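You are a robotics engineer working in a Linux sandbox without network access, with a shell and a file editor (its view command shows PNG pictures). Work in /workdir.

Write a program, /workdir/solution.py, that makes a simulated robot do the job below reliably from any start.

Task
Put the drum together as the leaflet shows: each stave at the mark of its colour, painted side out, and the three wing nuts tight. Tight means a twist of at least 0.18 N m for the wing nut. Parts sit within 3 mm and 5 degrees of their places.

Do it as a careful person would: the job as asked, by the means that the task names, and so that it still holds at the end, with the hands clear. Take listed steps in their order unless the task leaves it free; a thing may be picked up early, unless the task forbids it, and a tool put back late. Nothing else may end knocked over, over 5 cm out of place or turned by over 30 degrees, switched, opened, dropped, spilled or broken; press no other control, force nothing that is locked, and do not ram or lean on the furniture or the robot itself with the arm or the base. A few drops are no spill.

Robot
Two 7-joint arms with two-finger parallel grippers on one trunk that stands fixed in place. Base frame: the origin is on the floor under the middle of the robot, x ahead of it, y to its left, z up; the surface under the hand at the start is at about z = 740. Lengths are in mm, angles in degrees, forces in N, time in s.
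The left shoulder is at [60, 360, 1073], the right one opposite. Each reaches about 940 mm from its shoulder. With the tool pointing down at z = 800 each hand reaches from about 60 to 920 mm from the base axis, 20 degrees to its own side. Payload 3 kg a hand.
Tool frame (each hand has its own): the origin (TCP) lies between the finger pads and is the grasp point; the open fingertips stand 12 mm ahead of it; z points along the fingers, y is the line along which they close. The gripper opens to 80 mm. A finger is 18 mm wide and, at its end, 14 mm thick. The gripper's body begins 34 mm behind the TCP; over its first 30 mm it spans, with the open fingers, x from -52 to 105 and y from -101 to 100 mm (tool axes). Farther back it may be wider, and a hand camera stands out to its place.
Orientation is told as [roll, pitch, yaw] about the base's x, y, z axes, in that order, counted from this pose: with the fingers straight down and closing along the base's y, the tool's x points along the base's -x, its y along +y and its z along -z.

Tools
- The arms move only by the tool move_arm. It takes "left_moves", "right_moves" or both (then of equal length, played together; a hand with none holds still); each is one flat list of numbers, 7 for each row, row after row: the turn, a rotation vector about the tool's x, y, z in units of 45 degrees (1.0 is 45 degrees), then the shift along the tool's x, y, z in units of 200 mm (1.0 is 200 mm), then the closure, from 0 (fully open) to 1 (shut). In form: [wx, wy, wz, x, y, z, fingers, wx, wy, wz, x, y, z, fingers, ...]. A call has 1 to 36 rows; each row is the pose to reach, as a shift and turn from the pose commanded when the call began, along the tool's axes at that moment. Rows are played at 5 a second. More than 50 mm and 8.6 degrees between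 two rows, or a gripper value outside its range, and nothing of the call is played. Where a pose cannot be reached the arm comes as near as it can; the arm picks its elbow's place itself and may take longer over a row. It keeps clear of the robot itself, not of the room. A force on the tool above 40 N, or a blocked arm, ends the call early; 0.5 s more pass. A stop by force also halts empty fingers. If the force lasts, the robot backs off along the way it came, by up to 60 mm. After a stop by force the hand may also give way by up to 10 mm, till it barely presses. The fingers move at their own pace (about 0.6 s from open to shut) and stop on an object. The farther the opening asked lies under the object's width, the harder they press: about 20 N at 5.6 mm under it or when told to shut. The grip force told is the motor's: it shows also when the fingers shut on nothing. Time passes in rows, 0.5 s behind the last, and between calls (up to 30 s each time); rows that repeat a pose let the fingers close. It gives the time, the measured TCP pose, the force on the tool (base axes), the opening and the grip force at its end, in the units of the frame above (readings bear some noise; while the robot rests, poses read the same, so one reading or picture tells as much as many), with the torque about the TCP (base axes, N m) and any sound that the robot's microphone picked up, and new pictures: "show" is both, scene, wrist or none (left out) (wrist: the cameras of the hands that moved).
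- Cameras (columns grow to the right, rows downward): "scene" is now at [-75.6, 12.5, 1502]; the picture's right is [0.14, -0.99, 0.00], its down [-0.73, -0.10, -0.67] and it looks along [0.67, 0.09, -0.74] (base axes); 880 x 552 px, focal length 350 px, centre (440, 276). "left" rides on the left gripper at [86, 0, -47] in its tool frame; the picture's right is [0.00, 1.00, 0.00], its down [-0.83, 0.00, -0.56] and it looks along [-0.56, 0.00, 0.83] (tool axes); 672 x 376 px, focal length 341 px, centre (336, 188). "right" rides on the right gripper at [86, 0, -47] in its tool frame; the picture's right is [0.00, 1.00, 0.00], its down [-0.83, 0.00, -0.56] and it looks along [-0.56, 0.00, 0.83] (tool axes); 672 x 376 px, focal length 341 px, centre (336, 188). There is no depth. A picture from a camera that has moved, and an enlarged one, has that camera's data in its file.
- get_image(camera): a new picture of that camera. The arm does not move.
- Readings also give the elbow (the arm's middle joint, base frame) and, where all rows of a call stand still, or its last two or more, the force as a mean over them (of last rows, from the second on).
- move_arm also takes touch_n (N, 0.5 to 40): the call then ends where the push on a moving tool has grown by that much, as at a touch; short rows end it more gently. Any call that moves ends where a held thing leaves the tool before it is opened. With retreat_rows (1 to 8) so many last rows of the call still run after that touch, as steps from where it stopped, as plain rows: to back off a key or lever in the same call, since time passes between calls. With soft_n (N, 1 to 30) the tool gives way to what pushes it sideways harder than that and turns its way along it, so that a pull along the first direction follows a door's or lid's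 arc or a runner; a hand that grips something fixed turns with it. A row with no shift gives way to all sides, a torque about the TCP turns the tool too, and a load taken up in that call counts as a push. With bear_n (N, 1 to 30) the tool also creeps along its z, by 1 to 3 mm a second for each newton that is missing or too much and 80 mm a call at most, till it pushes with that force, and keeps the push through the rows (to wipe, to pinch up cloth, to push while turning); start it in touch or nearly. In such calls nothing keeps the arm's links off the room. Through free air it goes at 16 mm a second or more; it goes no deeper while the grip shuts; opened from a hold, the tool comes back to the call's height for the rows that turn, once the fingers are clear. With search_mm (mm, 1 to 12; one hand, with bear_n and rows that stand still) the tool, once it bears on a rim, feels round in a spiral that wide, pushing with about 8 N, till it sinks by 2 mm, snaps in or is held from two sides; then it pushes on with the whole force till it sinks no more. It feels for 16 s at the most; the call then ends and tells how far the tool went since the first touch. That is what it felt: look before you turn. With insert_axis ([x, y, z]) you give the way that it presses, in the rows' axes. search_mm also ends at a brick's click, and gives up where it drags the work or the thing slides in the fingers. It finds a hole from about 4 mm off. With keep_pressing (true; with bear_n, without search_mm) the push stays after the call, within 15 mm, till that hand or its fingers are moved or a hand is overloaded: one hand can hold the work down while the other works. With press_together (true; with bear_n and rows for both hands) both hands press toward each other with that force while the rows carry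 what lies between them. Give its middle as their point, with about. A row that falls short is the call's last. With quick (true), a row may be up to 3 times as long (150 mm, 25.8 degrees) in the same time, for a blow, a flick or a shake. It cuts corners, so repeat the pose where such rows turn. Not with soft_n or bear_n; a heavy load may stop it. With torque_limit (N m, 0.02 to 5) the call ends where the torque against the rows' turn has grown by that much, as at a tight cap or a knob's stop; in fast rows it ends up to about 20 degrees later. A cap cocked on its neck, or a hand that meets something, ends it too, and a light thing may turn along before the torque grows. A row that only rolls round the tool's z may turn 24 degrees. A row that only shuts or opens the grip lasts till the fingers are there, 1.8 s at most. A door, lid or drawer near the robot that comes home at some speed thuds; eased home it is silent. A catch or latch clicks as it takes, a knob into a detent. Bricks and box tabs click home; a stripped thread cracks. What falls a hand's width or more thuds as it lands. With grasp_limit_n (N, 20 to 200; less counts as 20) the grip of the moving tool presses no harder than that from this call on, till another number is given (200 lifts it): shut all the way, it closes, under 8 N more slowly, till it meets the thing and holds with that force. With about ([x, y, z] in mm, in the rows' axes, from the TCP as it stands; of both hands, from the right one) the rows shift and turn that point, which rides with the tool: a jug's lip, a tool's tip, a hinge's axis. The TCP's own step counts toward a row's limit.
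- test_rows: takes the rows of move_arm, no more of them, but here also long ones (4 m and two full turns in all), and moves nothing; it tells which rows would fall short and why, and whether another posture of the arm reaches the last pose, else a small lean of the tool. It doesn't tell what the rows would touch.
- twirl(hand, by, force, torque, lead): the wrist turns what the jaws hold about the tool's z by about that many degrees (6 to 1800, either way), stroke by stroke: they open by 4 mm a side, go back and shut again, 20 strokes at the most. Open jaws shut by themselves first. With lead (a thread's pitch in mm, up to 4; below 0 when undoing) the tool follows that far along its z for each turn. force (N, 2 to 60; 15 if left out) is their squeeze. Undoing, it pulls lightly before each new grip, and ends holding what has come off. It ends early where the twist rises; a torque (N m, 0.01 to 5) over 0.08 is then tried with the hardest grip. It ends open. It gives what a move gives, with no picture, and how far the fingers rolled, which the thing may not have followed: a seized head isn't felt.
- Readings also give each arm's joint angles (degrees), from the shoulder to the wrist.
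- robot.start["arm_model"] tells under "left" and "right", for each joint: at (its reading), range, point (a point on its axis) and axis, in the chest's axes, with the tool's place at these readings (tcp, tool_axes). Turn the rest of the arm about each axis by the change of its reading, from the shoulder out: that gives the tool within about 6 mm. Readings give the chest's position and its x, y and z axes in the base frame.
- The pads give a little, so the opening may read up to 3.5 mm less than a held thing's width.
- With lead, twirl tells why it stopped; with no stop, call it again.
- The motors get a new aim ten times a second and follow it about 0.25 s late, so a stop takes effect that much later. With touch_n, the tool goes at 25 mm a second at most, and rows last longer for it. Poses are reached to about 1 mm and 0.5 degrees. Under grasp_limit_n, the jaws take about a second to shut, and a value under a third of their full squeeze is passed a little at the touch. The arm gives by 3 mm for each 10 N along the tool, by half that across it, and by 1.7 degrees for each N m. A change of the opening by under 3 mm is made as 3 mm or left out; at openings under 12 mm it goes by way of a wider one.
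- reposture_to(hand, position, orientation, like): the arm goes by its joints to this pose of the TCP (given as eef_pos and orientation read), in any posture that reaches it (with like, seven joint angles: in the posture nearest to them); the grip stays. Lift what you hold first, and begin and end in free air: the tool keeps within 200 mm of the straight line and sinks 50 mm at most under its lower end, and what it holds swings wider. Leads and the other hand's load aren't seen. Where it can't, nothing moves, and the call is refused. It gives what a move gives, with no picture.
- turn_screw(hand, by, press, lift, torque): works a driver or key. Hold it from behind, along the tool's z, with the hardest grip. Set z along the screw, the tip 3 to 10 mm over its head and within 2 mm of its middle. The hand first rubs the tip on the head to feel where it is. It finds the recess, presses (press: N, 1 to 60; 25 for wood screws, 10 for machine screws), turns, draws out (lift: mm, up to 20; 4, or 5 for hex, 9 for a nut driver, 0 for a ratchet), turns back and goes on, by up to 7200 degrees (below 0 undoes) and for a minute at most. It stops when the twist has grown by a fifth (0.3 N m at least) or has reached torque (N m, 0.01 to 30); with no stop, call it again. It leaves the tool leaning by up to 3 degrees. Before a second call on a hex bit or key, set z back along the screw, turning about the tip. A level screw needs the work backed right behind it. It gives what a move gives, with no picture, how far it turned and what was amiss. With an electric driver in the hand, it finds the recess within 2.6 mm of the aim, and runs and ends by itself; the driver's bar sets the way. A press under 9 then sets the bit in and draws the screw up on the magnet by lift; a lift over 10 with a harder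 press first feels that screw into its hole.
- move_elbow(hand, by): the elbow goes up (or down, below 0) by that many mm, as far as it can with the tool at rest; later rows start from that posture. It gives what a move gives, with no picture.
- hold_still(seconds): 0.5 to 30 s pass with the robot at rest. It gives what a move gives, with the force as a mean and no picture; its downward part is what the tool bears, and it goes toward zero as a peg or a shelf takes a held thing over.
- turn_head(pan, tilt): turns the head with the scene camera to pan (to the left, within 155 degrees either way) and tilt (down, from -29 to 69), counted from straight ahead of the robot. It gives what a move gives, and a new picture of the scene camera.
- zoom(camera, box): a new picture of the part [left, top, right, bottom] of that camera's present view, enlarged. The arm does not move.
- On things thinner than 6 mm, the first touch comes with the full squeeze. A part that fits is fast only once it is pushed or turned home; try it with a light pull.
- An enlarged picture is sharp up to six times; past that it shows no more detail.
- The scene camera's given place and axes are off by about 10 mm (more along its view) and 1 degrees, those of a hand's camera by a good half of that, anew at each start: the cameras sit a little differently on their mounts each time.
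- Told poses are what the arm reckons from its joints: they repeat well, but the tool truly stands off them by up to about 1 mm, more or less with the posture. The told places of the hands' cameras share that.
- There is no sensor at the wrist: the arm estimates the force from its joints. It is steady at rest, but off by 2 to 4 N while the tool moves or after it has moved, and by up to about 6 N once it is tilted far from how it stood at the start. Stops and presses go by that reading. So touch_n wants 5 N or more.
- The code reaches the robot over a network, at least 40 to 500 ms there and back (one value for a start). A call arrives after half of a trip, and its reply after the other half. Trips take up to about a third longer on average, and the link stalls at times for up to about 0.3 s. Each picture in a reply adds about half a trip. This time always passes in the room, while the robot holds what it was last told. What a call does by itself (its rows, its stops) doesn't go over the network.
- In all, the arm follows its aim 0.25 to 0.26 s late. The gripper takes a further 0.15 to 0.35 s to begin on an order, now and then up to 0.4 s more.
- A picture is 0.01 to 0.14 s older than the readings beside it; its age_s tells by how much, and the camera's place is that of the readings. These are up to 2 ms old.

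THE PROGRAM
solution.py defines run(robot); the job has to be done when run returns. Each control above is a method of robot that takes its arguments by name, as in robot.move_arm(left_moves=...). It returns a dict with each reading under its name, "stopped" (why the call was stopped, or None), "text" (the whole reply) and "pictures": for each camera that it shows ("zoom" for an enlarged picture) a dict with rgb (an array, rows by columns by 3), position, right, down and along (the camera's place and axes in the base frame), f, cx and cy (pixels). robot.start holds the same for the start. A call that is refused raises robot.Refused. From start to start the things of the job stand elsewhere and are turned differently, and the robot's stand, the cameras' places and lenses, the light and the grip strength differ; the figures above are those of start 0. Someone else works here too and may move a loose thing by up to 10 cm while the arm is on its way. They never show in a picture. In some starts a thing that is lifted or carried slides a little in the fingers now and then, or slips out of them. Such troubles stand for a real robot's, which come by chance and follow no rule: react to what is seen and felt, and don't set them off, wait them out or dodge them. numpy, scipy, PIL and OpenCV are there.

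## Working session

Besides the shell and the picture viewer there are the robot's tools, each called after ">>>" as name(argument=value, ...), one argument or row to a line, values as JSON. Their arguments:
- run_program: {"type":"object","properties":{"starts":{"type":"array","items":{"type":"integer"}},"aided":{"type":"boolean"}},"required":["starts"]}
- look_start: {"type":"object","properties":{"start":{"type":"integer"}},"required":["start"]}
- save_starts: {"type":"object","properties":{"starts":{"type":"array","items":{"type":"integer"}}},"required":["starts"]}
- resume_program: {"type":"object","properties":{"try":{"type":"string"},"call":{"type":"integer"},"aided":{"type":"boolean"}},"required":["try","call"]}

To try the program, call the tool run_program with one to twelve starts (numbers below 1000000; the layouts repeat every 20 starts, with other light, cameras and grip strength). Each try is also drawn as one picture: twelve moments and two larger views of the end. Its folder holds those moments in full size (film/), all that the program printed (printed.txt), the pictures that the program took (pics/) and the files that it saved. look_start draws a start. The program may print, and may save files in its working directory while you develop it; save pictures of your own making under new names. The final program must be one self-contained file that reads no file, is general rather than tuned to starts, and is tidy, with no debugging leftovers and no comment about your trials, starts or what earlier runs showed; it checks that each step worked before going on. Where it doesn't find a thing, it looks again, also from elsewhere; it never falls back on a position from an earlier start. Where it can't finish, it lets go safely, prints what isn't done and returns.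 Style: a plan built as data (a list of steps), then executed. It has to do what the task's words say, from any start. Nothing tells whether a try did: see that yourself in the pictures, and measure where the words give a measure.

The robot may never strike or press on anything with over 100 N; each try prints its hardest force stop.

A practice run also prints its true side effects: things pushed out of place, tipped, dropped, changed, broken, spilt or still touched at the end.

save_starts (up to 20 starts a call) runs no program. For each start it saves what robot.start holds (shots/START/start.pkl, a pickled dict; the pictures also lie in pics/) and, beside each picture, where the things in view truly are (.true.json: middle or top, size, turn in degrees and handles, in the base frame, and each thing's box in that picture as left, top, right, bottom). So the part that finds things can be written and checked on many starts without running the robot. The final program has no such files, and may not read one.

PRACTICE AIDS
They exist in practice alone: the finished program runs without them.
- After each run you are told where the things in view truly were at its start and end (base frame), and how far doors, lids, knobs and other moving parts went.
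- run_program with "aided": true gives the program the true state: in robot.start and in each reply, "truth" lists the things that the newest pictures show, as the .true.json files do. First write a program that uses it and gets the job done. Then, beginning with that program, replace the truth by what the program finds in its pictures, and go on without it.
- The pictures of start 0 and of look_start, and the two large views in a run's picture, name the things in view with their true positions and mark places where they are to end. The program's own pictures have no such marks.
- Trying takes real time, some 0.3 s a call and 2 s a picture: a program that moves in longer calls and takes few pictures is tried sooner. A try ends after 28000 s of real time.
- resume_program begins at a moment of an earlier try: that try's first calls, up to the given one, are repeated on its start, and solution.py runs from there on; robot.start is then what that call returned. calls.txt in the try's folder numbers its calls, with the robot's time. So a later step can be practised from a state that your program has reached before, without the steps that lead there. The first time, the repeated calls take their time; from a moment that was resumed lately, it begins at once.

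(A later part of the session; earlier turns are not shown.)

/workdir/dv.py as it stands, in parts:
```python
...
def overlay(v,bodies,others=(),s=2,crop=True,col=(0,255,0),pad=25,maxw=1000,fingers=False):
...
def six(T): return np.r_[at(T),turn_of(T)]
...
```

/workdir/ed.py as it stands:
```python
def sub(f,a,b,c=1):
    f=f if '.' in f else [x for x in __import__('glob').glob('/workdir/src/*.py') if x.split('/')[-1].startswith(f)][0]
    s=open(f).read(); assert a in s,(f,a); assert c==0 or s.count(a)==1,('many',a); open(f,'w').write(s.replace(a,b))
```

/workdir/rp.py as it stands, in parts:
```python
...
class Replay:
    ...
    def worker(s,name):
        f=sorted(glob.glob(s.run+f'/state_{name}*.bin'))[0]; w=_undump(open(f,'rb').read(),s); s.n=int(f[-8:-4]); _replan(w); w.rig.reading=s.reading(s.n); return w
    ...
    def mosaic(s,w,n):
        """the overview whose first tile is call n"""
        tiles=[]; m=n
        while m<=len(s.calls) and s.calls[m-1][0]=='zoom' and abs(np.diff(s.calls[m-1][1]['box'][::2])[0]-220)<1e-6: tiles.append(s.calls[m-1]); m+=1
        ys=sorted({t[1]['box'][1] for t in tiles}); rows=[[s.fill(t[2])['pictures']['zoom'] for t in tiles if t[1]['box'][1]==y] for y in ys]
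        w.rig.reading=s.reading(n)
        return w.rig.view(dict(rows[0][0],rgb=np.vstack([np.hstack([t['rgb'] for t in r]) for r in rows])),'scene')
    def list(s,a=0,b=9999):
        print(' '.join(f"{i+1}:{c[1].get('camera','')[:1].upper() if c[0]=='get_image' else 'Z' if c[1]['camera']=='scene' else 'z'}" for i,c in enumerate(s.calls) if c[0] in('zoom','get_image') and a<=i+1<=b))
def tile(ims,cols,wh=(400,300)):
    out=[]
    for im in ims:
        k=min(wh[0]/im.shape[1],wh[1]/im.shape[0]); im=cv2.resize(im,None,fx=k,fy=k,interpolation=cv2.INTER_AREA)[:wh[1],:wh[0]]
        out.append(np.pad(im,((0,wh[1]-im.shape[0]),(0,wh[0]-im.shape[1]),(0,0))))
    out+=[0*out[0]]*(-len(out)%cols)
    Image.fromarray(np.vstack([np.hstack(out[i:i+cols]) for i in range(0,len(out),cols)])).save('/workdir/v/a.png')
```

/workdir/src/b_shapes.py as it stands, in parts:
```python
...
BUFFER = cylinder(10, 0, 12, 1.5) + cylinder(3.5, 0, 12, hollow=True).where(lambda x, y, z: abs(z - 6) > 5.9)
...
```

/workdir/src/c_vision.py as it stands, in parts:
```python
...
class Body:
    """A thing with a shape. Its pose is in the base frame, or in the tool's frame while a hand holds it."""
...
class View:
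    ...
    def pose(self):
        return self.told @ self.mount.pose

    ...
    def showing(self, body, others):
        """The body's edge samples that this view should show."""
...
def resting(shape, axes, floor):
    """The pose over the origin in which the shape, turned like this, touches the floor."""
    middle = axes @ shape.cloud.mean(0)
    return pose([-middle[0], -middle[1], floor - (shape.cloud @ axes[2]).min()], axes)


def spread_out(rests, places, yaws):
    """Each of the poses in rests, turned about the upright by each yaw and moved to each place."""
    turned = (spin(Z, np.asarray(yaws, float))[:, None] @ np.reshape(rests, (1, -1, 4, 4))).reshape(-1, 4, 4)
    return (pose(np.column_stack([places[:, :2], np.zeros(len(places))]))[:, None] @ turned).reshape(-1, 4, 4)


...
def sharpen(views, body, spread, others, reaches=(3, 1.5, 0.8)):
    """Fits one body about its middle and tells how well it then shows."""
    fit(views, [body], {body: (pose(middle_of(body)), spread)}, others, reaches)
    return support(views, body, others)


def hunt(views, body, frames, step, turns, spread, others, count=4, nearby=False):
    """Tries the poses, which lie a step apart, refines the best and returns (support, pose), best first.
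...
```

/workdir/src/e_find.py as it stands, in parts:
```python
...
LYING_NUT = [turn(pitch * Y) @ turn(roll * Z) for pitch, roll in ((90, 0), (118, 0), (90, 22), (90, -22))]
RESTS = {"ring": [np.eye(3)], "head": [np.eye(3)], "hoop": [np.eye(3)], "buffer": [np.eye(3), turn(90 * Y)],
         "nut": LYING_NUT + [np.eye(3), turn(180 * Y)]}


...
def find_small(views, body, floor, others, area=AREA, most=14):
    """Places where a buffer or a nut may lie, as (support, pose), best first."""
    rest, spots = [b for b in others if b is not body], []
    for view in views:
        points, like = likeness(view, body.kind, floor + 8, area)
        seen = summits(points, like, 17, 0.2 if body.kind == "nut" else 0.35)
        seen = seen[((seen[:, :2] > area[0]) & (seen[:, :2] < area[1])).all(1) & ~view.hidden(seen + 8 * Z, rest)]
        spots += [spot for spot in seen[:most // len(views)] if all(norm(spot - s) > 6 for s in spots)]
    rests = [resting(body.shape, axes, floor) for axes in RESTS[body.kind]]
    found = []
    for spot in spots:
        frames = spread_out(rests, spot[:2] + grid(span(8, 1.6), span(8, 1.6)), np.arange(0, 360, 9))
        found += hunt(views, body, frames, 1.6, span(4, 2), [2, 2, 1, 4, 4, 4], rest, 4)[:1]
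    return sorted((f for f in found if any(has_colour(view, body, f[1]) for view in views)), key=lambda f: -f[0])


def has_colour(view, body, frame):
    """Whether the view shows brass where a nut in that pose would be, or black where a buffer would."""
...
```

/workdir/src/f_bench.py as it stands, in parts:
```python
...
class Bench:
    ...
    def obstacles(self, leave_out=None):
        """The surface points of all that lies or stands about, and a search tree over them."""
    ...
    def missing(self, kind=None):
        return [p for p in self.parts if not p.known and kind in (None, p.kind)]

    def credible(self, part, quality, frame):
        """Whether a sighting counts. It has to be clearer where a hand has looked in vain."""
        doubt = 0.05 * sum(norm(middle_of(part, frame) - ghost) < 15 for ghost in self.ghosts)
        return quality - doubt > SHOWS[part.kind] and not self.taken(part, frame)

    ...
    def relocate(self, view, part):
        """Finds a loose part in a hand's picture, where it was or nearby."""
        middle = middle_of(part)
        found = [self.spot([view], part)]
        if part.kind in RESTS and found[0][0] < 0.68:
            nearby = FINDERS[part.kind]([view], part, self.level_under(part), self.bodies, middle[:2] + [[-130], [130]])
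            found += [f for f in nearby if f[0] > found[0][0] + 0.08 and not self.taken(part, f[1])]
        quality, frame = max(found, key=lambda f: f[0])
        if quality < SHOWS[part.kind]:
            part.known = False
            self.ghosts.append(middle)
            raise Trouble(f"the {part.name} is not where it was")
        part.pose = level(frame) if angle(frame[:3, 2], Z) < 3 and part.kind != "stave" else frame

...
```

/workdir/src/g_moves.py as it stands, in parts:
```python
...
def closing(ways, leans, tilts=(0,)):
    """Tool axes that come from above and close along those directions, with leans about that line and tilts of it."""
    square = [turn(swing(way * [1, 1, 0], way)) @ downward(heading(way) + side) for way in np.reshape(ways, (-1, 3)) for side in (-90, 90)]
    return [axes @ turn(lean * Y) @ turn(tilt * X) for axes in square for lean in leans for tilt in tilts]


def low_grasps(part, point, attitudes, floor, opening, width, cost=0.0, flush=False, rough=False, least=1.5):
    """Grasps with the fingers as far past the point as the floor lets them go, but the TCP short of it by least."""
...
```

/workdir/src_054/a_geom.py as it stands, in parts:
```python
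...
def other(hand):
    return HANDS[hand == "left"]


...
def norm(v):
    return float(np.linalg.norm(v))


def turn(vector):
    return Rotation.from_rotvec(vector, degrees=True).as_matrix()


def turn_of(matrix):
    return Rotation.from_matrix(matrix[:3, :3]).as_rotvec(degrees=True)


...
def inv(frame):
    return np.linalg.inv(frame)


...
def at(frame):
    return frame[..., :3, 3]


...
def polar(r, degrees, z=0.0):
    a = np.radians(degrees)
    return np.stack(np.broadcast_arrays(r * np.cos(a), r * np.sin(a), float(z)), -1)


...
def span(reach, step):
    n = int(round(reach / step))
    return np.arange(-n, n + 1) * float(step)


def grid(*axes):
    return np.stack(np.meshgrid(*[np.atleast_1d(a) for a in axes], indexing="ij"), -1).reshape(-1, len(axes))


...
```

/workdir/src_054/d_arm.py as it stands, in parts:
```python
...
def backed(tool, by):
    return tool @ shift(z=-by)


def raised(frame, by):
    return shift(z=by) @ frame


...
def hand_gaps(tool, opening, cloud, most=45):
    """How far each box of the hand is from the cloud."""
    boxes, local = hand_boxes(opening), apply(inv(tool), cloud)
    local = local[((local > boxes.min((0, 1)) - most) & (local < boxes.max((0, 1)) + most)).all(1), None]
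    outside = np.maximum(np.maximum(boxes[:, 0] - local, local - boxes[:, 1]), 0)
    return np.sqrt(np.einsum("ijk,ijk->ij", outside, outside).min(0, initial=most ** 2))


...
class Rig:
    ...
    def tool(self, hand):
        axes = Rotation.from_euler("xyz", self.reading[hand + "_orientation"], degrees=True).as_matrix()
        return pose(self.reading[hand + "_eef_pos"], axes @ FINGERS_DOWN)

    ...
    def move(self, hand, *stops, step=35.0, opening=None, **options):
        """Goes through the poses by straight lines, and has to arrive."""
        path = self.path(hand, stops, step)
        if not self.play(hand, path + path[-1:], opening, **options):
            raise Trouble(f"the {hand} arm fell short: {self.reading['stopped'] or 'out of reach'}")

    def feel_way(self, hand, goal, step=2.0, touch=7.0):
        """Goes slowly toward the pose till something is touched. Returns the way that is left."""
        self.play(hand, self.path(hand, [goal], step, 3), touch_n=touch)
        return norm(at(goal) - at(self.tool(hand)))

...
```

View /workdir/v/a.png

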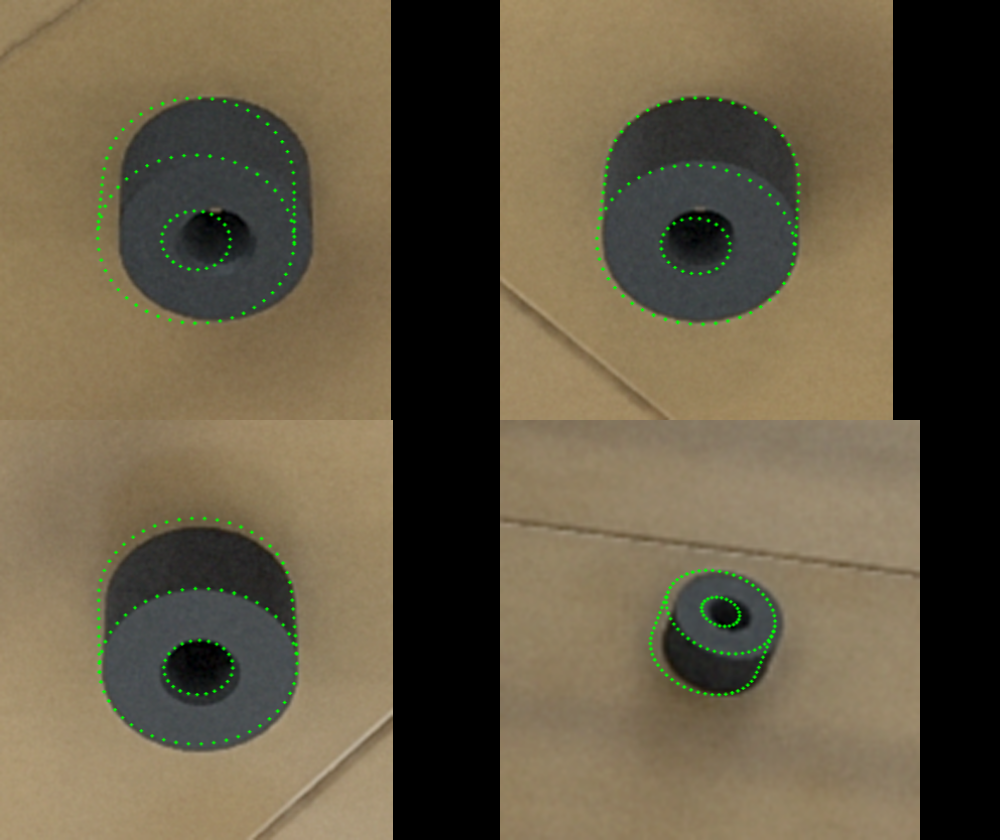

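```bash
cd /workdir && sed -n 150,353p src/c_vision.py
```

```text
        """The middling colour at those of the points that are in sight, or None."""
        pixels = self.project(points)
        pixels = pixels[self.inside(pixels) & ~self.hidden(points, others)]
        return np.median(self.read(self.rgb, pixels[None])[0], 0) if len(pixels) > 2 else None


def doubled(along):
    """The doubled angle of the normal to a way in the picture, as a unit vector."""
    u, v = np.moveaxis(unit(along), -1, 0)
    return np.stack([v * v - u * u, -2 * u * v], -1)


def facing(edges, smooth, eyes):
    """Which edge samples can show from each eye, all in the shape's own frame."""
    first, second = (eyes @ edges[:, k].T > (edges[:, 0] * edges[:, k]).sum(1) for k in (2, 3))
    return np.where(smooth, first != second, first | second)


def tint(rgb):
    """Log ratios of red and of blue to green."""
    logs = np.log(np.asarray(rgb, np.float32) + 4)
    return logs[..., [0, 2]] - logs[..., 1:2]


PAINTS = {"red": (1.15, -0.2), "blue": (-0.35, 0.58), "white": (0.0, -0.06), "wood": (0.22, -0.42)}


def paint_map(rgb):
    """For each colour, the number of the paint that it is most like."""
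    return np.linalg.norm(tint(rgb)[..., None, :] - np.array(list(PAINTS.values()), np.float32), axis=-1).argmin(-1)


def paint_of(rgb):
    return None if rgb is None else list(PAINTS)[paint_map(rgb)]


def scores(view, body, frames, blur, edges=None, most=160):
    """For each pose of the body, how well its edges lie on the picture's, from -1 to 1.

    Without edges, those are taken that face the camera in each pose.
    """
    world = view.carrier(body) @ frames
    free = edges is None
    if free:
        edges = body.shape.edges[~body.shape.smooth]
    edges = edges[np.random.default_rng(0).permutation(len(edges))[:most]].astype(np.float32)
    out = np.zeros(len(frames))
    if len(edges) < 6 or not len(frames):
        return out
    field = view.field(blur * view.scale(apply(world[len(world) // 2], edges[:, 0].mean(0))))
    for start in range(0, len(frames), 2000):
        local = (inv(view.pose) @ world[start:start + 2000]).astype(np.float32)
        points = local[:, :3, :3] @ edges[:, 0].T + local[:, :3, 3:]
        ways = local[:, :3, :3] @ edges[:, 1].T
        du, dv = (ways[:, k] * points[:, 2] - points[:, k] * ways[:, 2] for k in (0, 1))
        pixels = view.pixels(points.transpose(0, 2, 1))
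        seen = facing(edges, False, at(inv(local))) if free else np.ones(du.shape, bool)
        use = seen & view.inside(pixels) & (points[:, 2] > 20)
        near = view.read(field, pixels)
        agree = (near[..., 0] * (dv * dv - du * du) - near[..., 1] * 2 * du * dv) / (du * du + dv * dv + 1e-6)
        out[start:start + 2000] = (agree * use).sum(1) / np.maximum(use.sum(1), 0.5 * seen.sum(1) + 1)
    return out


def peaks(frames, values, count, apart, points):
    """The best poses, leaving out those that carry the points to within apart of a better one."""
    spots = frames[:, :3, :3] @ np.transpose(points) + frames[:, :3, 3:]
    values, out = values.copy(), []
    while len(out) < count and values.max(initial=0) > 0:
        best = int(values.argmax())
        out.append(frames[best])
        values[np.linalg.norm(spots - spots[best], axis=1).max(1) < apart] = 0
    return out


def support(views, body, others):
    """How much of what should show of the body does show, up to 1; 0 where too little is in sight."""
    total = count = 0
    for view in views:
        edges = view.showing(body, others)
        total += len(edges) * scores(view, body, body.pose[None], 0.45, edges, 600)[0]
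        count += len(edges) - 0.7 * view.discounted(body, edges).sum()
    return total / max(count, 30)


def edge_candidates(view, body, edges, reach):
    """For each sample: its pixel, its normal, and the offsets and weights of the picture's edges along that."""
    frame = inv(view.pose) @ view.carrier(body) @ body.pose
    local = apply(frame, edges[:, 0])
    pixels = view.pixels(local)
    along = unit(view.pixels(local + 0.05 * edges[:, 1] @ frame[:3, :3].T) - pixels)
    across = along[:, ::-1] * [1, -1]
    reach = np.clip(reach * view.f / local[:, 2], 2, 30)
    steps = span(reach.max() + 3, 0.5)
    spots = pixels[:, None] + steps[:, None] * across[:, None]
    profile = sum(view.read(view.image, spots + k * along[:, None]) for k in (-2, -1, 0, 1, 2)) / 5
    slope = np.linalg.norm(ndimage.gaussian_filter1d(profile, 1.4, axis=1, order=1, mode="nearest"), axis=2)
    before, here, after = slope[:, :-2], slope[:, 1:-1], slope[:, 2:]
    strength = here * ((here > before) & (here >= after) & (abs(steps[1:-1]) <= reach[:, None]))
    offset = steps[1:-1] + 0.25 * (before - after) / np.minimum(before - 2 * here + after, -1e-6)
    best = np.argsort(-strength, 1)[:, :4]
    strength, offset = np.take_along_axis(strength, best, 1), np.take_along_axis(offset, best, 1)
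    if view.explained is not None:
        spots = np.clip(pixels[:, None] + np.clip(offset, -99, 99)[..., None] * across[:, None], 0, view.size - 1).astype(int)
        strength *= (view.explained[spots[..., 1], spots[..., 0]] * doubled(along)[:, None]).sum(2) < 60
    return pixels, across, offset, strength ** 2 / (strength ** 2 + 3.0 ** 2), reach


def fit(views, bodies, free, others=(), reaches=(3, 1.5, 0.8)):
    """Moves bodies and cameras till the bodies' edges lie on the pictures' edges.

    free maps each body or mount that may move to (pivot, spread): a frame in which it shifts and
    turns, and how far it is likely to along and about those axes. With no bodies, the fingers are fitted.
    """
    things = list(free)
    first = [t.pose for t in things]
    spread = np.maximum(np.concatenate([free[t][1] for t in things]), 1e-4)
    state, others = np.zeros(len(spread)), list(dict.fromkeys(list(others) + list(bodies)))
    for reach in reaches:
        found = []
        for view in views:
            for body in bodies or view.fingers:
                edges = view.showing(body, others)
                if len(edges):
                    found.append((view, body, edges[:, 0], *edge_candidates(view, body, edges, reach)))
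        for narrow in 0.5, 0.4, 0.3, 0.25:
            normal, pull = np.diag(spread ** -2.0), -state / spread ** 2
            for view, body, points, pixels, across, offset, weight, width in found:
                world = apply(view.carrier(body) @ body.pose, points)
                local = apply(inv(view.pose), world)
                miss = offset - ((view.pixels(local) - pixels) * across).sum(1)[:, None]
                sigma = np.maximum(narrow * width, 0.6)
                share = weight * np.exp(-0.5 * (miss / sigma[:, None]) ** 2)
                share /= share.sum(1, keepdims=True) + 0.15
                slope = np.column_stack([across, -(across * local[:, :2]).sum(1) / local[:, 2]]) * view.f / local[:, 2:]
                slope = slope @ view.pose[:3, :3].T
                rows = np.zeros((len(points), len(state)))
                for thing, carrier, sign in (body, view.carrier(body), 1), (view.mount, view.told, -1):
                    if thing in free:
                        k = 6 * things.index(thing)
                        pivot = carrier @ free[thing][0]
                        lever = np.cross(world - apply(pivot, state[k:k + 3]), slope) * np.pi / 180
                        rows[:, k:k + 6] = sign * np.hstack([slope @ pivot[:3, :3], lever @ pivot[:3, :3]])
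                trust = 1 / (1.5 + 0.1 * sigma ** 2)
                normal += rows.T @ (rows * (share.sum(1) * trust)[:, None])
                pull += rows.T @ ((share * miss).sum(1) * trust)
            state += np.linalg.solve(normal, pull)
            for k, thing in enumerate(things):
                thing.pose = varied(first[k], free[thing][0], state[6 * k:6 * k + 6])


def resting(shape, axes, floor):
    """The pose over the origin in which the shape, turned like this, touches the floor."""
    middle = axes @ shape.cloud.mean(0)
    return pose([-middle[0], -middle[1], floor - (shape.cloud @ axes[2]).min()], axes)


def spread_out(rests, places, yaws):
    """Each of the poses in rests, turned about the upright by each yaw and moved to each place."""
    turned = (spin(Z, np.asarray(yaws, float))[:, None] @ np.reshape(rests, (1, -1, 4, 4))).reshape(-1, 4, 4)
    return (pose(np.column_stack([places[:, :2], np.zeros(len(places))]))[:, None] @ turned).reshape(-1, 4, 4)


def middle_of(body, frame=None):
    return apply(body.pose if frame is None else frame, body.shape.cloud.mean(0))


def landmarks(body):
    """Points that tell the body's poses apart, but for turns that leave it the same."""
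    middle, size = body.shape.cloud.mean(0), np.ptp(body.shape.cloud, axis=0)
    ways = np.diag(size) / 2
    return middle + (ways[2:] * size[0] / size[2] if body.kind in ROUND else ways) * np.array([[[1]], [[-1]]])


def displacement(body, frame):
    """How far the body is from that pose, at the worst of its landmarks."""
    return float(np.linalg.norm(apply(body.pose, landmarks(body)) - apply(frame, landmarks(body)), axis=-1).max())


def sharpen(views, body, spread, others, reaches=(3, 1.5, 0.8)):
    """Fits one body about its middle and tells how well it then shows."""
    fit(views, [body], {body: (pose(middle_of(body)), spread)}, others, reaches)
    return support(views, body, others)


def hunt(views, body, frames, step, turns, spread, others, count=4, nearby=False):
    """Tries the poses, which lie a step apart, refines the best and returns (support, pose), best first.

    With nearby, the poses are so near the body's present one that the same edges show.
    """
    corners = body.shape.cloud.mean(0) + np.diag(np.ptp(body.shape.cloud, axis=0)) / 2
    corners = corners if len(turns) > 1 else corners[2:]
    around = grid(span(step, step / 3), span(step, step / 3), 0, 0, 0, turns)
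    edges = [view.showing(body, others) if nearby else None for view in views]
    found, before = [], body.pose
    coarse = sum(scores(v, body, frames, 0.55 * step, e) for v, e in zip(views, edges))
    for frame in peaks(frames, coarse, count, 2.5 * step, corners):
        near = varied(frame, pose(middle_of(body, frame)), around)
        body.pose = near[sum(scores(v, body, near, step / 4, e, 300) for v, e in zip(views, edges)).argmax()]
        found.append((sharpen(views, body, spread, others, (step / 2, step / 4, 0.8)), body.pose))
    body.pose = before
    return sorted(found, key=lambda f: -f[0])
```

```bash
cd /workdir && cat > e7.py <<'E'
from ed import sub
sub('e_','''    """Places where a buffer or a nut may lie, as (support, pose), best first."""''','''    """Places where a buffer or a nut may lie, as (support, pose), best first. In a small area it may lean, too."""''')
sub('e_','''    rests = [resting(body.shape, axes, floor) for axes in RESTS[body.kind]]
    found = []
    for spot in spots:
        frames = spread_out(rests, spot[:2] + grid(span(8, 1.6), span(8, 1.6)), np.arange(0, 360, 9))
        found += hunt(views, body, frames, 1.6, span(4, 2), [2, 2, 1, 4, 4, 4], rest, 4)[:1]
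    return sorted((f for f in found if any(has_colour(view, body, f[1]) for view in views)), key=lambda f: -f[0])
''','''    found = []
    for spot in spots:
        places, best = spot[:2] + grid(span(8, 1.6), span(8, 1.6)), (0, None)
        for attitudes in RESTS[body.kind], LEANS[body.kind]:
            frames = spread_out([resting(body.shape, axes, floor) for axes in attitudes], places, np.arange(0, 360, 9))
            for _, frame in hunt(views, body, frames, 1.6, span(4, 2), [2, 2, 1, 4, 4, 4], rest, 4):
                best = max(best, (support_in_each(views, body, frame, rest), frame), key=lambda f: f[0])
            if best[0] > 0.62 or np.ptp(area, axis=0).max() > 100:
                break
        if best[0] and any(has_colour(view, body, best[1]) for view in views):
            found.append(best)
    return sorted(found, key=lambda f: -f[0])


def support_in_each(views, body, frame, others):
    """How well a small part shows if each view may have it a little elsewhere, as the cameras do not quite agree."""
    probes = [Body(body.kind, body.shape, frame) for _ in views]
    counts = [len(view.showing(probe, others)) for view, probe in zip(views, probes)]
    return sum(count * sharpen([view], probe, [1.5, 1.5, 1.5, 1, 1, 1], others, (3, 1.5, 0.8)[2 * (len(views) == 1):])
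               for view, probe, count in zip(views, probes, counts) if count) / max(sum(counts), 1)
''')
sub('e_','''RESTS = {"ring": [np.eye(3)], "head": [np.eye(3)], "hoop": [np.eye(3)], "buffer": [np.eye(3), turn(90 * Y)],
         "nut": LYING_NUT + [np.eye(3), turn(180 * Y)]}
''','''RESTS = {"buffer": [np.eye(3), turn(90 * Y)], "nut": LYING_NUT + [np.eye(3), turn(180 * Y)]}
LEANS = {"buffer": [turn(pitch * Y) for pitch in (18, 36, 54, 72)],
         "nut": [turn(pitch * Y) @ turn(roll * Z) for pitch, roll in grid([25, 55, 85, 115, 150], span(75, 30))]}
''')
sub('f_','''        if part.kind in RESTS and found''','''        if part.kind != "stave" and found''')
E
python e7.py; grep -n "RESTS" src/*.py | cut -c1-120; cat > t73.py <<'E'
from rp import *
R=Replay('058_start153')
w=R.worker('99_0344'); b=w.bench; part=b.missing('buffer')[0]
vs=[R.view(w,c) for c in (365,368,371)]; ov=R.mosaic(w,346)
t=time.time();f=find_small(vs+[ov],part,b.floor,b.bodies,np.array([[470,-220],[540,-150]]))
print([(round(q,2),six(x)) for q,x in f],time.time()-t)
w=R.worker('99_0441'); b=w.bench; R.list(441,497)
E
python t73.py
```

```text
src/e_find.py:8:RESTS = {"buffer": [np.eye(3), turn(90 * Y)], "nut": LYING_NUT + [np.eye(3), turn(180 * Y)]}
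src/e_find.py:156:        for attitudes in RESTS[body.kind], LEANS[body.kind]:
[(0.85, array([ 505.31, -184.44,  739.93,   -3.57,    3.43, -132.95]))] 0.7735152244567871
443:Z 444:Z 445:Z 446:Z 448:L 450:L 456:R 458:R 460:R 462:R 465:L 467:L 473:R 474:z 476:R 477:z 479:R 480:z 482:R 484:R 487:L 489:L 491:L 493:L 495:L 497:L
```

```bash
cd /workdir && cat > t73.py <<'E'
from rp import *
R=Replay('058_start153')
w=R.worker('99_0441'); b=w.bench; part=b.missing('buffer')[0]
vs=[R.view(w,c) for c in (474,477,480)]; ov=R.mosaic(w,443)
t=time.time();f=find_small(vs+[ov],part,b.floor,b.bodies,np.array([[470,-220],[540,-150]]))
print([(round(q,2),six(x),x[2,2]) for q,x in f],time.time()-t)
ps=[Body('buffer',BUFFER,x) for q,x in f[:1]]
b.parts[3].pose=f[0][1]; b.parts[3].known=True
t=time.time();f=find_small(vs+[ov],b.missing('buffer')[0],b.floor,b.bodies,np.array([[475,-237],[545,-167]]))
print([(round(q,2),six(x),x[2,2]) for q,x in f],time.time()-t)
ps+=[Body('buffer',BUFFER,x) for q,x in f[1:2]]
tile([overlay(v,ps,pad=60,maxw=500) for v in vs+[ov]],2,(500,420))
E
python t73.py
```

```text
[(0.74, array([ 507.35, -198.3 ,  746.49,   27.09,   33.51,  -77.91]), 0.7697675405896031), (0.74, array([ 506.56, -182.14,  740.01,    1.98,   -0.71, -151.28]), 0.9996360949046577)] 2.043196201324463
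[(0.83, array([ 506.5 , -182.06,  740.12,    1.83,   -1.06, -119.7 ]), 0.9995351256462347)] 0.5759198665618896
```

View /workdir/v/a.png

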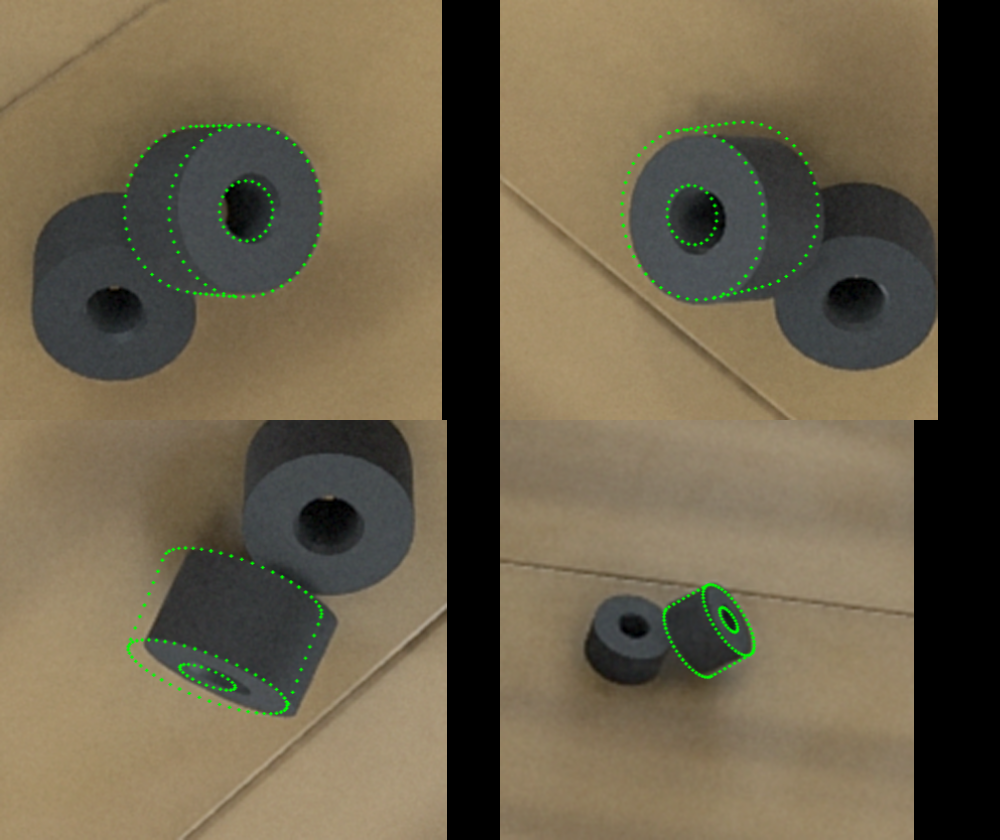

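```bash
cd /workdir && cat > e7.py <<'E'
from ed import sub
sub('g_','''    if abs(buffer.pose[2, 2]) > 0.7:
        return low_grasps(buffer, 6 * Z, closing(polar(1, np.arange(0, 180, 30))''','''    if abs(buffer.pose[2, 2]) > 0.95:
        return low_grasps(buffer, 6 * Z, closing(polar(1, np.arange(0, 180, 30))''')
sub('h_','''bench.credible(probe, quality + 0.12, probe.pose)''','''bench.credible(probe, quality + WORTH_A_LOOK[probe.kind], probe.pose)''')
sub('f_','''MEMBRANE, HANDY =''','''WORTH_A_LOOK = {"stave": 0.12, "ring": 0.12, "head": 0.12, "hoop": 0.12, "buffer": 0.18, "nut": 0.12}
MEMBRANE, HANDY =''')
E
python e7.py; sed -n 1,60p runs/058_start148/log.txt >/dev/null; grep -n "# 87 " -B9 -A6 runs/058_start148/log.txt | sed 's/  */ /g' | cut -c1-260
```

```text
106- # 79 l 11 {'touch_n': 5} t 174.9 [506.0, 99.1, 754.5] [-0.1, 21.3, -130.1] F [-0.8, -0.9, 0.4] M [-0.06, -0.04, -0.05] w 45.2 40.0 ["stopped in row 10 (left hand): the force on the tool changed by as much as was asked; the commanded pose now lies on the r
107- # 80 l 2 t 176.1 [505.8, 99.0, 755.4] [-0.1, 21.5, -130.0] F [-0.2, -1.4, -1.2] M [0.02, -0.06, 0.06] w 45.2 40.8 
108- # 81 l 2 t 177.6 [506.1, 99.1, 755.5] [0.0, 21.6, -129.7] F [0.3, -1.3, -1.6] M [0.06, -0.1, 0.01] w 62.1 0.0 
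109- # 82 l 5 t 179.4 [496.7, 88.6, 790.7] [-0.1, 21.5, -129.6] F [0.5, -2.3, -1.8] M [-0.08, 0.12, 0.01] w 62.1 0.0 
110- first_move red stave [ 449. 30. 745. -37. -105. 105.] 3.03 left grasp [ 0. -7. -90. 69. -69. 69.] seat PASS (0.2s)
111- # 83 l 8 t 182.0 [506.6, 99.8, 930.9] [0.2, -0.2, -129.3] F [-1.1, -2.0, -1.6] M [-0.03, -0.25, 0.06] w 62.1 0.0 
112- # 84 l 29 {'touch_n': 10} t 188.5 [505.4, 100.2, 789.5] [-0.2, 0.3, -129.3] F [0.8, -1.9, -0.2] M [0.07, 0.07, 0.11] w 62.1 0.1 
113- spot red stave 0.52 at [449.25 30.07 745.88] moved [0.24 0.25 0.83] [-0.96 -0.18 0.21] (0.1s)
114- # 86 l 2 t 190.2 [505.6, 100.0, 777.4] [0.2, -0.1, -129.3] F [1.2, -1.8, -1.2] M [-0.01, 0.0, 0.04] w 62.1 0.0 
115: # 87 l 7 {'touch_n': 7.0} t 192.6 [505.9, 100.3, 751.9] [0.0, -0.1, -128.8] F [-0.5, -2.2, -0.7] M [0.05, -0.07, 0.14] w 62.1 0.1 ['stopped in row 7 (left hand): the force on the tool passed its limit at 40 N (the readings are from after the stop); the co
116- # 88 l 5 {'touch_n': 5} t 194.2 [506.3, 100.0, 751.9] [0.0, -0.1, -128.8] F [-0.3, -1.8, -1.4] M [0.18, -0.05, 0.17] w 62.1 0.0 ["stopped in row 5 (left hand): the force on the tool changed by as much as was asked; the commanded pose now lies on the row's
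117- # 89 l 2 t 196.3 [506.6, 100.8, 752.0] [0.0, -0.1, -128.8] F [-0.3, -2.0, -0.9] M [0.21, -0.06, 0.13] w 45.1 40.9 
118- # 90 l 5 {'touch_n': 14} t 198.1 [506.2, 101.1, 776.0] [0.0, 0.0, -128.8] F [1.9, -2.8, -1.3] M [0.11, 0.17, -0.21] w 45.1 40.9 
119- # 91 l 36 {'touch_n': 10} t 206.1 [505.7, 100.1, 955.1] [0.0, -0.1, -128.8] F [1.5, -1.1, -1.7] M [-0.1, -0.08, -0.2] w 45.1 41.1 
120- # 92 l 13 {'touch_n': 10} t 209.6 [506.5, 100.5, 1019.8] [0.0, -0.1, -128.8] F [1.2, -2.8, -4.1] M [0.15, 0.02, -0.04] w 45.1 40.6 
121- # 93 l 12 t 212.8 [470.1, 38.7, 1019.7] [-0.5, -44.4, -89.6] F [-0.9, -0.7, -0.8] M [-0.01, -0.28, 0.2] w 45.1 40.7 
```

```bash
cd /workdir && for r in 058_start149 058_start151 058_start152 059_start148; do echo "-- $r"; grep -n "TROUBLE.*out of reach" -B3 runs/$r/log.txt | sed 's/  */ /g' | cut -c1-420 | head -10; done
```

```text
-- 058_start149
584- # 499 r 5 t 954.6 [386.3, 341.2, 784.3] [0.3, 46.3, -171.8] F [1.7, -0.7, 0.1] M [-0.14, 0.07, -0.06] w 53.7 0.1 
585- first_move nut [415. 345. 739. -0. -0. 27.] 0.65 left grasp [ 0. 0. 19. 0. -0. 0.] seat (0.5s)
586- # 500 r 32 t 956.4 [386.8, 340.4, 866.7] [0.3, 46.3, -171.7] F [1.2, -0.8, 0.6] M [-0.27, 0.12, 0.02] w 53.7 0.1 ['right hand out of reach, approached as far as the arm can: row 3 (row 3: the arm would meet the other arm; short by 36.0 mm and 0.0 degrees)']
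587:!! TROUBLE the right arm fell short: out of reach
588-== survey call 500 t 956.4
589- # 501 r 30 t 957.2 [386.7, 340.6, 866.7] [0.3, 46.3, -171.8] F [1.3, -0.7, 0.4] M [-0.28, 0.1, 0.0] w 53.7 0.1 ['right hand out of reach, approached as far as the arm can: row 1 (row 1: the arm would meet the other arm; short by 39.0 mm and 0.0 degrees)']
590:!! TROUBLE the right arm fell short: out of reach
-- 058_start151
326- # 306 l 6 t 528.5 [576.0, -269.0, 793.5] [0.2, -11.9, -60.2] F [-1.1, 1.8, 0.6] M [-0.29, -0.47, 0.01] w 34.2 0.2 
327- spot buffer 0.87 at [ 579.55 -276.5 739.83] moved [ 0.19 -1.29 -0.49] [-0.09 0.11 -0. ] (0.1s)
328- # 308 l 3 t 530.3 [577.4, -273.4, 785.2] [-0.3, -4.8, -60.1] F [0.0, 0.2, -0.8] M [-0.05, -0.04, 0.17] w 34.2 0.0 ['left hand out of reach, approached as far as the arm can: row 2 (row 2: the arm is stretched; short by 7.0 mm and 5.0 degrees)']
329:!! TROUBLE the left arm fell short: out of reach
-- 058_start152
846- # 689 r 5 t 1501.4 [384.4, 293.6, 787.7] [0.6, 46.7, 153.9] F [2.1, 1.2, -3.9] M [-0.26, 0.03, 0.04] w 53.9 0.0 
847- first_move nut [410. 280. 740. -0. 0. -46.] 0.42 left grasp [ 0. 0. 19. 0. -0. 0.] seat (0.4s)
848- # 690 r 34 t 1504.1 [385.1, 293.6, 947.0] [0.6, 46.7, 153.8] F [0.5, 3.7, -3.1] M [-0.41, -0.05, -0.27] w 53.9 0.0 ['right hand out of reach, approached as far as the arm can: row 5 (row 5: the arm would meet the other arm; short by 37.0 mm and 0.0 degrees)']
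849:!! TROUBLE the right arm fell short: out of reach
850-== survey call 690 t 1504.1
851- # 691 r 30 t 1505.3 [385.0, 293.6, 946.1] [0.6, 46.7, 153.8] F [0.7, 3.1, -4.0] M [-0.4, -0.09, -0.19] w 53.9 0.1 ['right hand out of reach, approached as far as the arm can: row 1 (row 1: the arm would meet the other arm; short by 38.0 mm and 0.0 degrees)']
852:!! TROUBLE the right arm fell short: out of reach
-- 059_start148
165- # 755 r 5 t 1647.4 [431.5, 251.1, 783.6] [-0.7, 53.3, 143.0] F [0.0, -2.1, 0.7] M [0.4, 0.15, -0.05] w 53.7 0.0 
166- first_move nut [460. 230. 740. 0. 0. -36.] 0.55 left grasp [ 0. -0. 19. -0. -0. 0.] seat (0.5s)
167- # 756 r 34 t 1651.2 [432.6, 250.5, 972.5] [-0.1, 52.9, 143.2] F [-1.8, -2.7, 0.6] M [0.3, 0.16, 0.11] w 53.7 0.1 ['right hand out of reach, approached as far as the arm can: row 5 (row 5: the arm would meet the other arm; short by 9.0 mm and 0.0 degrees)']
168:!! TROUBLE the right arm fell short: out of reach
169-== survey call 756 t 1651.2
170- # 757 r 30 t 1652.3 [432.7, 250.6, 972.5] [-0.2, 53.1, 143.1] F [-2.2, -2.6, 0.6] M [0.26, 0.15, 0.1] w 53.7 0.1 ['right hand out of reach, approached as far as the arm can: row 1 (row 1: the arm would meet the other arm; short by 32.0 mm and 0.0 degrees)']
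171:!! TROUBLE the right arm fell short: out of reach
```

```bash
cd /workdir && sed -n 320,327p runs/058_start151/log.txt | sed 's/  */ /g' | cut -c1-200; grep -n "passed its limit" runs/059_start148/log.txt -B3 | sed 's/  */ /g' | cut -c1-170; sed -n 1,94p src/d_arm.py
```

```text
 spot hoop 0.89 at [680.66 54.16 903.1 ] moved [ 1.02 0.13 -0.27] [0.17 0. 0.23] (0.1s)
== step 12 buffer call 303 t 519.5
 first_move buffer [ 496. -295. 740. -1. 0. 155.] 1.24 left grasp [ -1. 1. 16. 15. -5. 144.] seat (1.5s)
 # 304 l 16 t 525.6 [492.3, -288.2, 791.4] [0.2, -12.0, -60.2] F [-0.3, 2.6, 1.0] M [-0.31, -0.14, 0.09] w 34.2 0.1 
 spot buffer 0.85 at [ 495.85 -295.63 739.64] moved [-0.23 -1.11 -0.59] [-0.03 0.13 -0. ] (0.1s)
 first_move buffer [ 579. -275. 740. -0. -0. 148.] 2.87 left grasp [ -1. 1. 16. 15. -4. 151.] seat (0.7s)
 # 306 l 6 t 528.5 [576.0, -269.0, 793.5] [0.2, -11.9, -60.2] F [-1.1, 1.8, 0.6] M [-0.29, -0.47, 0.01] w 34.2 0.2 
 spot buffer 0.87 at [ 579.55 -276.5 739.83] moved [ 0.19 -1.29 -0.49] [-0.09 0.11 -0. ] (0.1s)
464- spot nut 0.7 at [ 451.29 -216.52 748.26] moved [ 0.69 0.15 -0.59] [ 1.48 -0.34 0.93] (0.1s)
465- # 1014 l 2 t 2314.2 [456.7, -215.3, 779.6] [0.0, -9.0, -88.7] F [2.6, -1.8, -2.7] M [0.2, 0.18, 0.0] w 45.9 0.1 
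466- # 1015 l 7 {'touch_n': 7.0} t 2316.4 [456.5, -218.2, 753.7] [0.0, -9.0, -88.7] F [3.2, -1.3, -0.8] M [0.15, 0.22, 0.0] w 45.9 0.1 
467: # 1016 l 4 {'touch_n': 5} t 2317.8 [457.7, -218.9, 753.2] [-0.1, -8.9, -88.7] F [2.1, -2.2, -1.2] M [0.08, 0.26, 0.06] w 45.9 0.1 ['stopped in row 4 (left hand): the
# ---------------------------------------------------------------- arms

CAMERA = pose([86, 0, -47], np.column_stack([Y, [-0.827, 0, -0.562], [-0.562, 0, 0.827]]))
HAND_BOXES = np.array([[[-20, -102, -70], [20, 102, -34]], [[-32, -102, -110], [32, 102, -70]],
                       [[-52, -16, -84], [0, 16, -46]], [[70, -14, -90], [108, 14, -48]],
                       [[0, -20, -125], [95, 20, -72]], [[-46, -46, -190], [46, 46, -110]]], float)
HAND = sum((box(*corners.T).unseen() for corners in HAND_BOXES), Shape())


class Dropped(Trouble):
    """The held part has left the fingers."""


def downward(yaw):
    return turn(yaw * Z) @ FINGERS_DOWN


def backed(tool, by):
    return tool @ shift(z=-by)


def raised(frame, by):
    return shift(z=by) @ frame


def hand_boxes(opening):
    y = opening / 2
    fingers = np.array([[[-9, y, -8], [9, y + 14.5, 12]], [[-10.5, y, -34], [10.5, y + 26, -8]]])
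    return np.concatenate([fingers, np.sort(fingers * [1, -1, 1], axis=1), HAND_BOXES])


def hand_heights(tool, opening):
    """How low each box of the hand reaches; the first four are the fingers."""
    return tool[2, 3] + (hand_boxes(opening) * tool[2, :3]).min(1).sum(1)


def hand_gaps(tool, opening, cloud, most=45):
    """How far each box of the hand is from the cloud."""
    boxes, local = hand_boxes(opening), apply(inv(tool), cloud)
    local = local[((local > boxes.min((0, 1)) - most) & (local < boxes.max((0, 1)) + most)).all(1), None]
    outside = np.maximum(np.maximum(boxes[:, 0] - local, local - boxes[:, 1]), 0)
    return np.sqrt(np.einsum("ijk,ijk->ij", outside, outside).min(0, initial=most ** 2))


def overhung(tool, cloud, margin):
    """Whether a point of the cloud lies straight above the hand's body, or within that margin of it."""
    outline = apply(tool, HAND.cloud[::9])
    near = (cloud > outline.min(0) - margin - 15).all(1) & (cloud[:, :2] < outline[:, :2].max(0) + margin + 15).all(1)
    local = apply(inv(tool), cloud[near])
    reach = (HAND_BOXES + [[-margin], [margin]] - local[:, None, None]) / (1e-9 - tool[2, :3])
    return bool((np.maximum(reach.min(2).max(2), 0) < reach.max(2).min(2)).any())


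class Arm:
    """One arm's kinematics, as far as they are needed to judge reach and room."""

    def __init__(self, hand, start):
        model = start["arm_model"][hand]
        chest = pose(start["chest position"], np.transpose(start["chest axes"]))
        self.side = 1 if hand == "left" else -1
        self.zero, self.limits = np.array(model["at"], float), np.array(model["range"], float).T
        self.points, self.axes = apply(chest, model["point"]), unit(np.array(model["axis"]) @ chest[:3, :3].T)
        self.tool = chest @ pose(model["tcp"], Rotation.from_matrix(np.transpose(model["tool_axes"])).as_matrix())
        elbow, wrist, last = self.points[[3, 5, 6]]
        inward, back = -self.side * self.axes[5] * np.sign(self.axes[5, 1]), unit(elbow - wrist)
        self.balls = [(4, wrist + 75 * inward, 56), (4, wrist + 70 * inward + 70 * back, 50),
                      (4, wrist + 45 * inward + 140 * back, 50), (4, wrist + 220 * back, 62),
                      (4, wrist + 300 * back, 65), (3, elbow, 85), (5, wrist, 58),
                      (5, (wrist + last) / 2, 55), (5, backed(self.tool, 215)[:3, 3], 55)]

    def links(self, joints):
        turns = turn(self.axes * (joints - self.zero)[:, None])
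        moves = pose(self.points - np.einsum("kij,kj->ki", turns, self.points), turns)
        return np.array(list(itertools.accumulate(moves, np.matmul)))

    def solve(self, tool, joints, rounds=8):
        """Joint angles near the given ones that bring the tool there, or None."""
        joints = np.array(joints, float)
        for _ in range(rounds):
            links = self.links(joints)
            now = links[-1] @ self.tool
            error = np.r_[at(tool) - at(now), 4 * turn_of(tool @ inv(now))]
            if norm(error) < 0.5:
                return joints
            axes = np.einsum("kij,kj->ki", links[:, :3, :3], self.axes)
            points = np.einsum("kij,kj->ki", links[:, :3, :3], self.points) + at(links)
            slope = np.hstack([np.cross(axes, at(now) - points) * np.pi / 180, 4 * axes]).T
            step = slope.T @ np.linalg.solve(slope @ slope.T + 0.02 * np.eye(6), error)
            joints = np.clip(joints + step * min(1, 25 / abs(step).max()), self.limits[0] + 4, self.limits[1] - 4)
        return None

    def posture(self, tool):
        """Joint angles for that pose with the elbow up, or None."""
        joints = self.zero.copy()
```

```bash
cd /workdir && cat > e7.py <<'E'
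from ed import sub
sub('g_','''        cloud, tree = self.bench.obstacles(part)
        gaps = hand_gaps(tool, opening, cloud)
''','''        if norm((at(backed(tool, 207)) - self.rig.arms[other(hand)].points[0])[:2]) < 310:
            return np.inf
        cloud, tree = self.bench.obstacles(part)
        gaps = hand_gaps(tool, opening, cloud)
''')
sub('h_','''        if norm(turn_of(inv(rig.tool(hand)) @ tool)) > 12:''','''        if norm(turn_of(inv(rig.tool(hand)) @ tool)) > 10:''')
sub('h_','''        if rig.feel_way(hand, tool, 4) > 2.5:
            rig.move(hand, backed(tool, 38))''','''        if rig.feel_way(hand, raised(tool, 2 * grasp.flush), 4) > 2.5:
            rig.move(hand, backed(tool, 38))''')
E
python e7.py; sed -n 467p runs/059_start148/log.txt | cut -c1-500; cat sim.py | head -50
```

```text
  # 1016 l 4 {'touch_n': 5} t 2317.8 [457.7, -218.9, 753.2] [-0.1, -8.9, -88.7] F [2.1, -2.2, -1.2] M [0.08, 0.26, 0.06] w 45.9 0.1 ['stopped in row 4 (left hand): the force on the tool passed its limit at 40 N (the readings are from after the stop); the commanded pose is now the measured one']
"""router-only simulation"""
from rp import *
import sys
import rp; rp._LOG=open("/dev/null","w")
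def load_w(run,name='00'):
    R=Replay(run); return R,R.worker(name)
def teleport(w,upto):
    b=w.bench
    for s in w.plan[:upto]:
        if s.done: continue
        c=[p for p in b.parts if p.name==s.name and not p.placed and p.known]
        if c: p=c[0]; p.pose=b.base.pose@s.seat; p.placed=True; s.part=p
        s.done=True
def simulate(w,first=0,last=18,quiet=False):
    b=w.bench; teleport(w,first); out=[]
    for s in w.plan[first:last]:
        if s.done: continue
        n=''
        for k in range(6):
            t=time.process_time()
            try: m=w.router.first_move(s)
            except Trouble as e: n+='X'; break
            if m.seats: m.part.pose=m.goal; m.part.placed=True; s.part=m.part; s.done=True; n+='%s%.1f'%(m.hand[0],m.cost); break
            m.part.pose=w.router.settled(m.part,m.goal); n+='%s>'%m.hand[0]+('(%ds)'%(time.process_time()-t) if time.process_time()-t>8 else '')
        out.append(n)
    return out
if __name__=='__main__':
    for run in sorted(glob.glob('runs/04[12]_start*'))[int(sys.argv[1])::2]:
        R,w=load_w(run[5:]); b=w.bench
        print(run[-3:],[x.name for x in b.missing()],[(*middle_of(p)[:2].round().astype(int).tolist(),round(p.pose[2,2])) for p in b.parts if p.kind=='nut' and p.known],' '.join(simulate(w,9)),[at(p.pose).round().tolist() for p in b.parts if not p.placed],flush=True)
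```

```bash
cd /workdir && (timeout 560 python sim.py 0 > s0.txt 2>&1 & timeout 560 python sim.py 1 > s1.txt 2>&1; wait); cat s0.txt s1.txt | grep -v "^ " | cut -c1-200; grep -h -o "passed its limit at [0-9]* N" runs/0[3-6]*/log.txt | sort | uniq -c
```

```text
100 [] [(652, -360, 0), (560, -338, 0), (744, -373, 0)] l0.6 r0.4 l0.8 l0.9 r0.8 l1.1 r>l1.0 r>l0.6 r>l0.4 []
102 [] [(822, -364, 0), (560, -323, 0), (711, -326, 0)] l0.6 r0.4 l0.8 r0.9 r0.7 r0.9 r>l1.0 r>l0.6 r>l0.5 []
104 [] [(688, -247, 0), (635, -238, 1), (843, -180, 0)] r0.6 r0.4 l0.8 r0.9 r0.7 r0.7 r1.1 r>r0.6 r>r0.8 []
106 [] [(652, -202, 0), (594, -174, 1), (746, -195, 0)] r0.6 r0.4 l0.8 r1.3 r1.1 r0.7 l1.1 r>r1.0 r>r0.8 []
108 [] [(637, -369, 0), (794, -322, 0), (723, -334, 1)] l0.6 r0.4 l0.8 r0.9 r0.6 r0.8 r1.2 r>l0.6 r>l0.5 []
110 [] [(558, -224, 0), (836, -238, 0), (676, -223, 0)] r0.6 r0.5 l0.8 l0.9 r1.0 r0.7 r>l0.7 r>r1.3 r>r0.4 []
112 [] [(579, -282, 0), (397, -298, 0), (714, -301, 0)] r0.6 r0.4 l0.8 l0.7 r0.7 r0.7 l>l0.5 r>l0.5 r>l0.5 []
114 [] [(844, -352, 0), (668, -346, 1), (486, -349, 0)] l0.6 r0.4 l0.8 r0.9 r0.7 r0.8 r1.2 r>l0.6 r>r>l0.4 []
116 [] [(589, -301, 1), (733, -296, 0), (665, -275, 0)] r0.6 r0.4 l0.8 r0.8 r>(11s)r0.6 r>r0.6 r0.7 r>l0.5 r>l0.4 []
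118 [] [(628, -264, 0), (806, -215, 0), (702, -246, 0)] l0.6 r0.5 l0.8 l0.6 l0.7 r0.6 r>l0.6 r>l0.7 r>r0.5 []
101 [] [(672, -301, 1), (729, -281, 0), (592, -272, 0)] l0.6 r0.4 l0.8 l0.8 r0.7 r0.6 r0.7 r>l0.5 r>r0.4 []
103 [] [(681, -350, 1), (620, -350, 1), (839, -350, 0)] r0.6 r0.4 l0.8 l0.9 r0.6 r1.4 r1.2 r0.7 r>l0.4 []
105 [] [(629, -382, 0), (677, -321, 0), (915, -278, 0)] l0.6 r0.4 l0.8 r0.9 r0.7 r0.7 r>l1.0 r>l0.6 r>r>l0.5 []
107 [] [(612, -334, 1), (661, -358, 1), (827, -350, 0)] l0.6 r0.5 l0.8 r0.9 r0.7 r0.8 r1.1 r0.6 r>l0.6 []
109 [] [(592, -241, 0), (678, -222, 0), (667, -286, 0)] l0.6 r0.4 l0.8 l0.8 r0.7 r0.7 r>l0.6 r>r0.5 r>r0.7 []
111 [] [(692, -306, 0), (744, -295, 0), (884, -290, 0)] l0.6 r0.5 l0.8 l1.4 r0.9 r0.7 r>l1.4 r>l0.6 r>(15s)r>l0.6 []
113 [] [(684, -294, 1), (575, -289, 0), (745, -303, 0)] r0.6 r0.4 l0.8 r0.6 r0.7 l0.7 r0.7 r>r0.5 r>r>r0.5 []
115 [] [(606, -246, 0), (696, -240, 1), (887, -179, 0)] l0.6 r0.4 l0.8 l0.6 l0.8 r>r0.6 r>l0.6 r>l0.7 r>l>r0.5 []
117 [] [(655, -301, 0), (523, -333, 0), (740, -293, 0)] r0.6 r0.4 l0.8 l0.8 l0.8 r0.9 r>l0.5 r>l0.4 r>l>r0.5 []
119 [] [(635, -310, 1), (681, -308, 1), (802, -302, 0)] r0.6 r0.4 l0.8 r0.8 r0.8 r0.9 r0.8 r0.7 r>r0.4 []
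     13 passed its limit at 40 N
      2 passed its limit at 46 N
      2 passed its limit at 47 N
      2 passed its limit at 54 N
      2 passed its limit at 55 N
      2 passed its limit at 56 N
```

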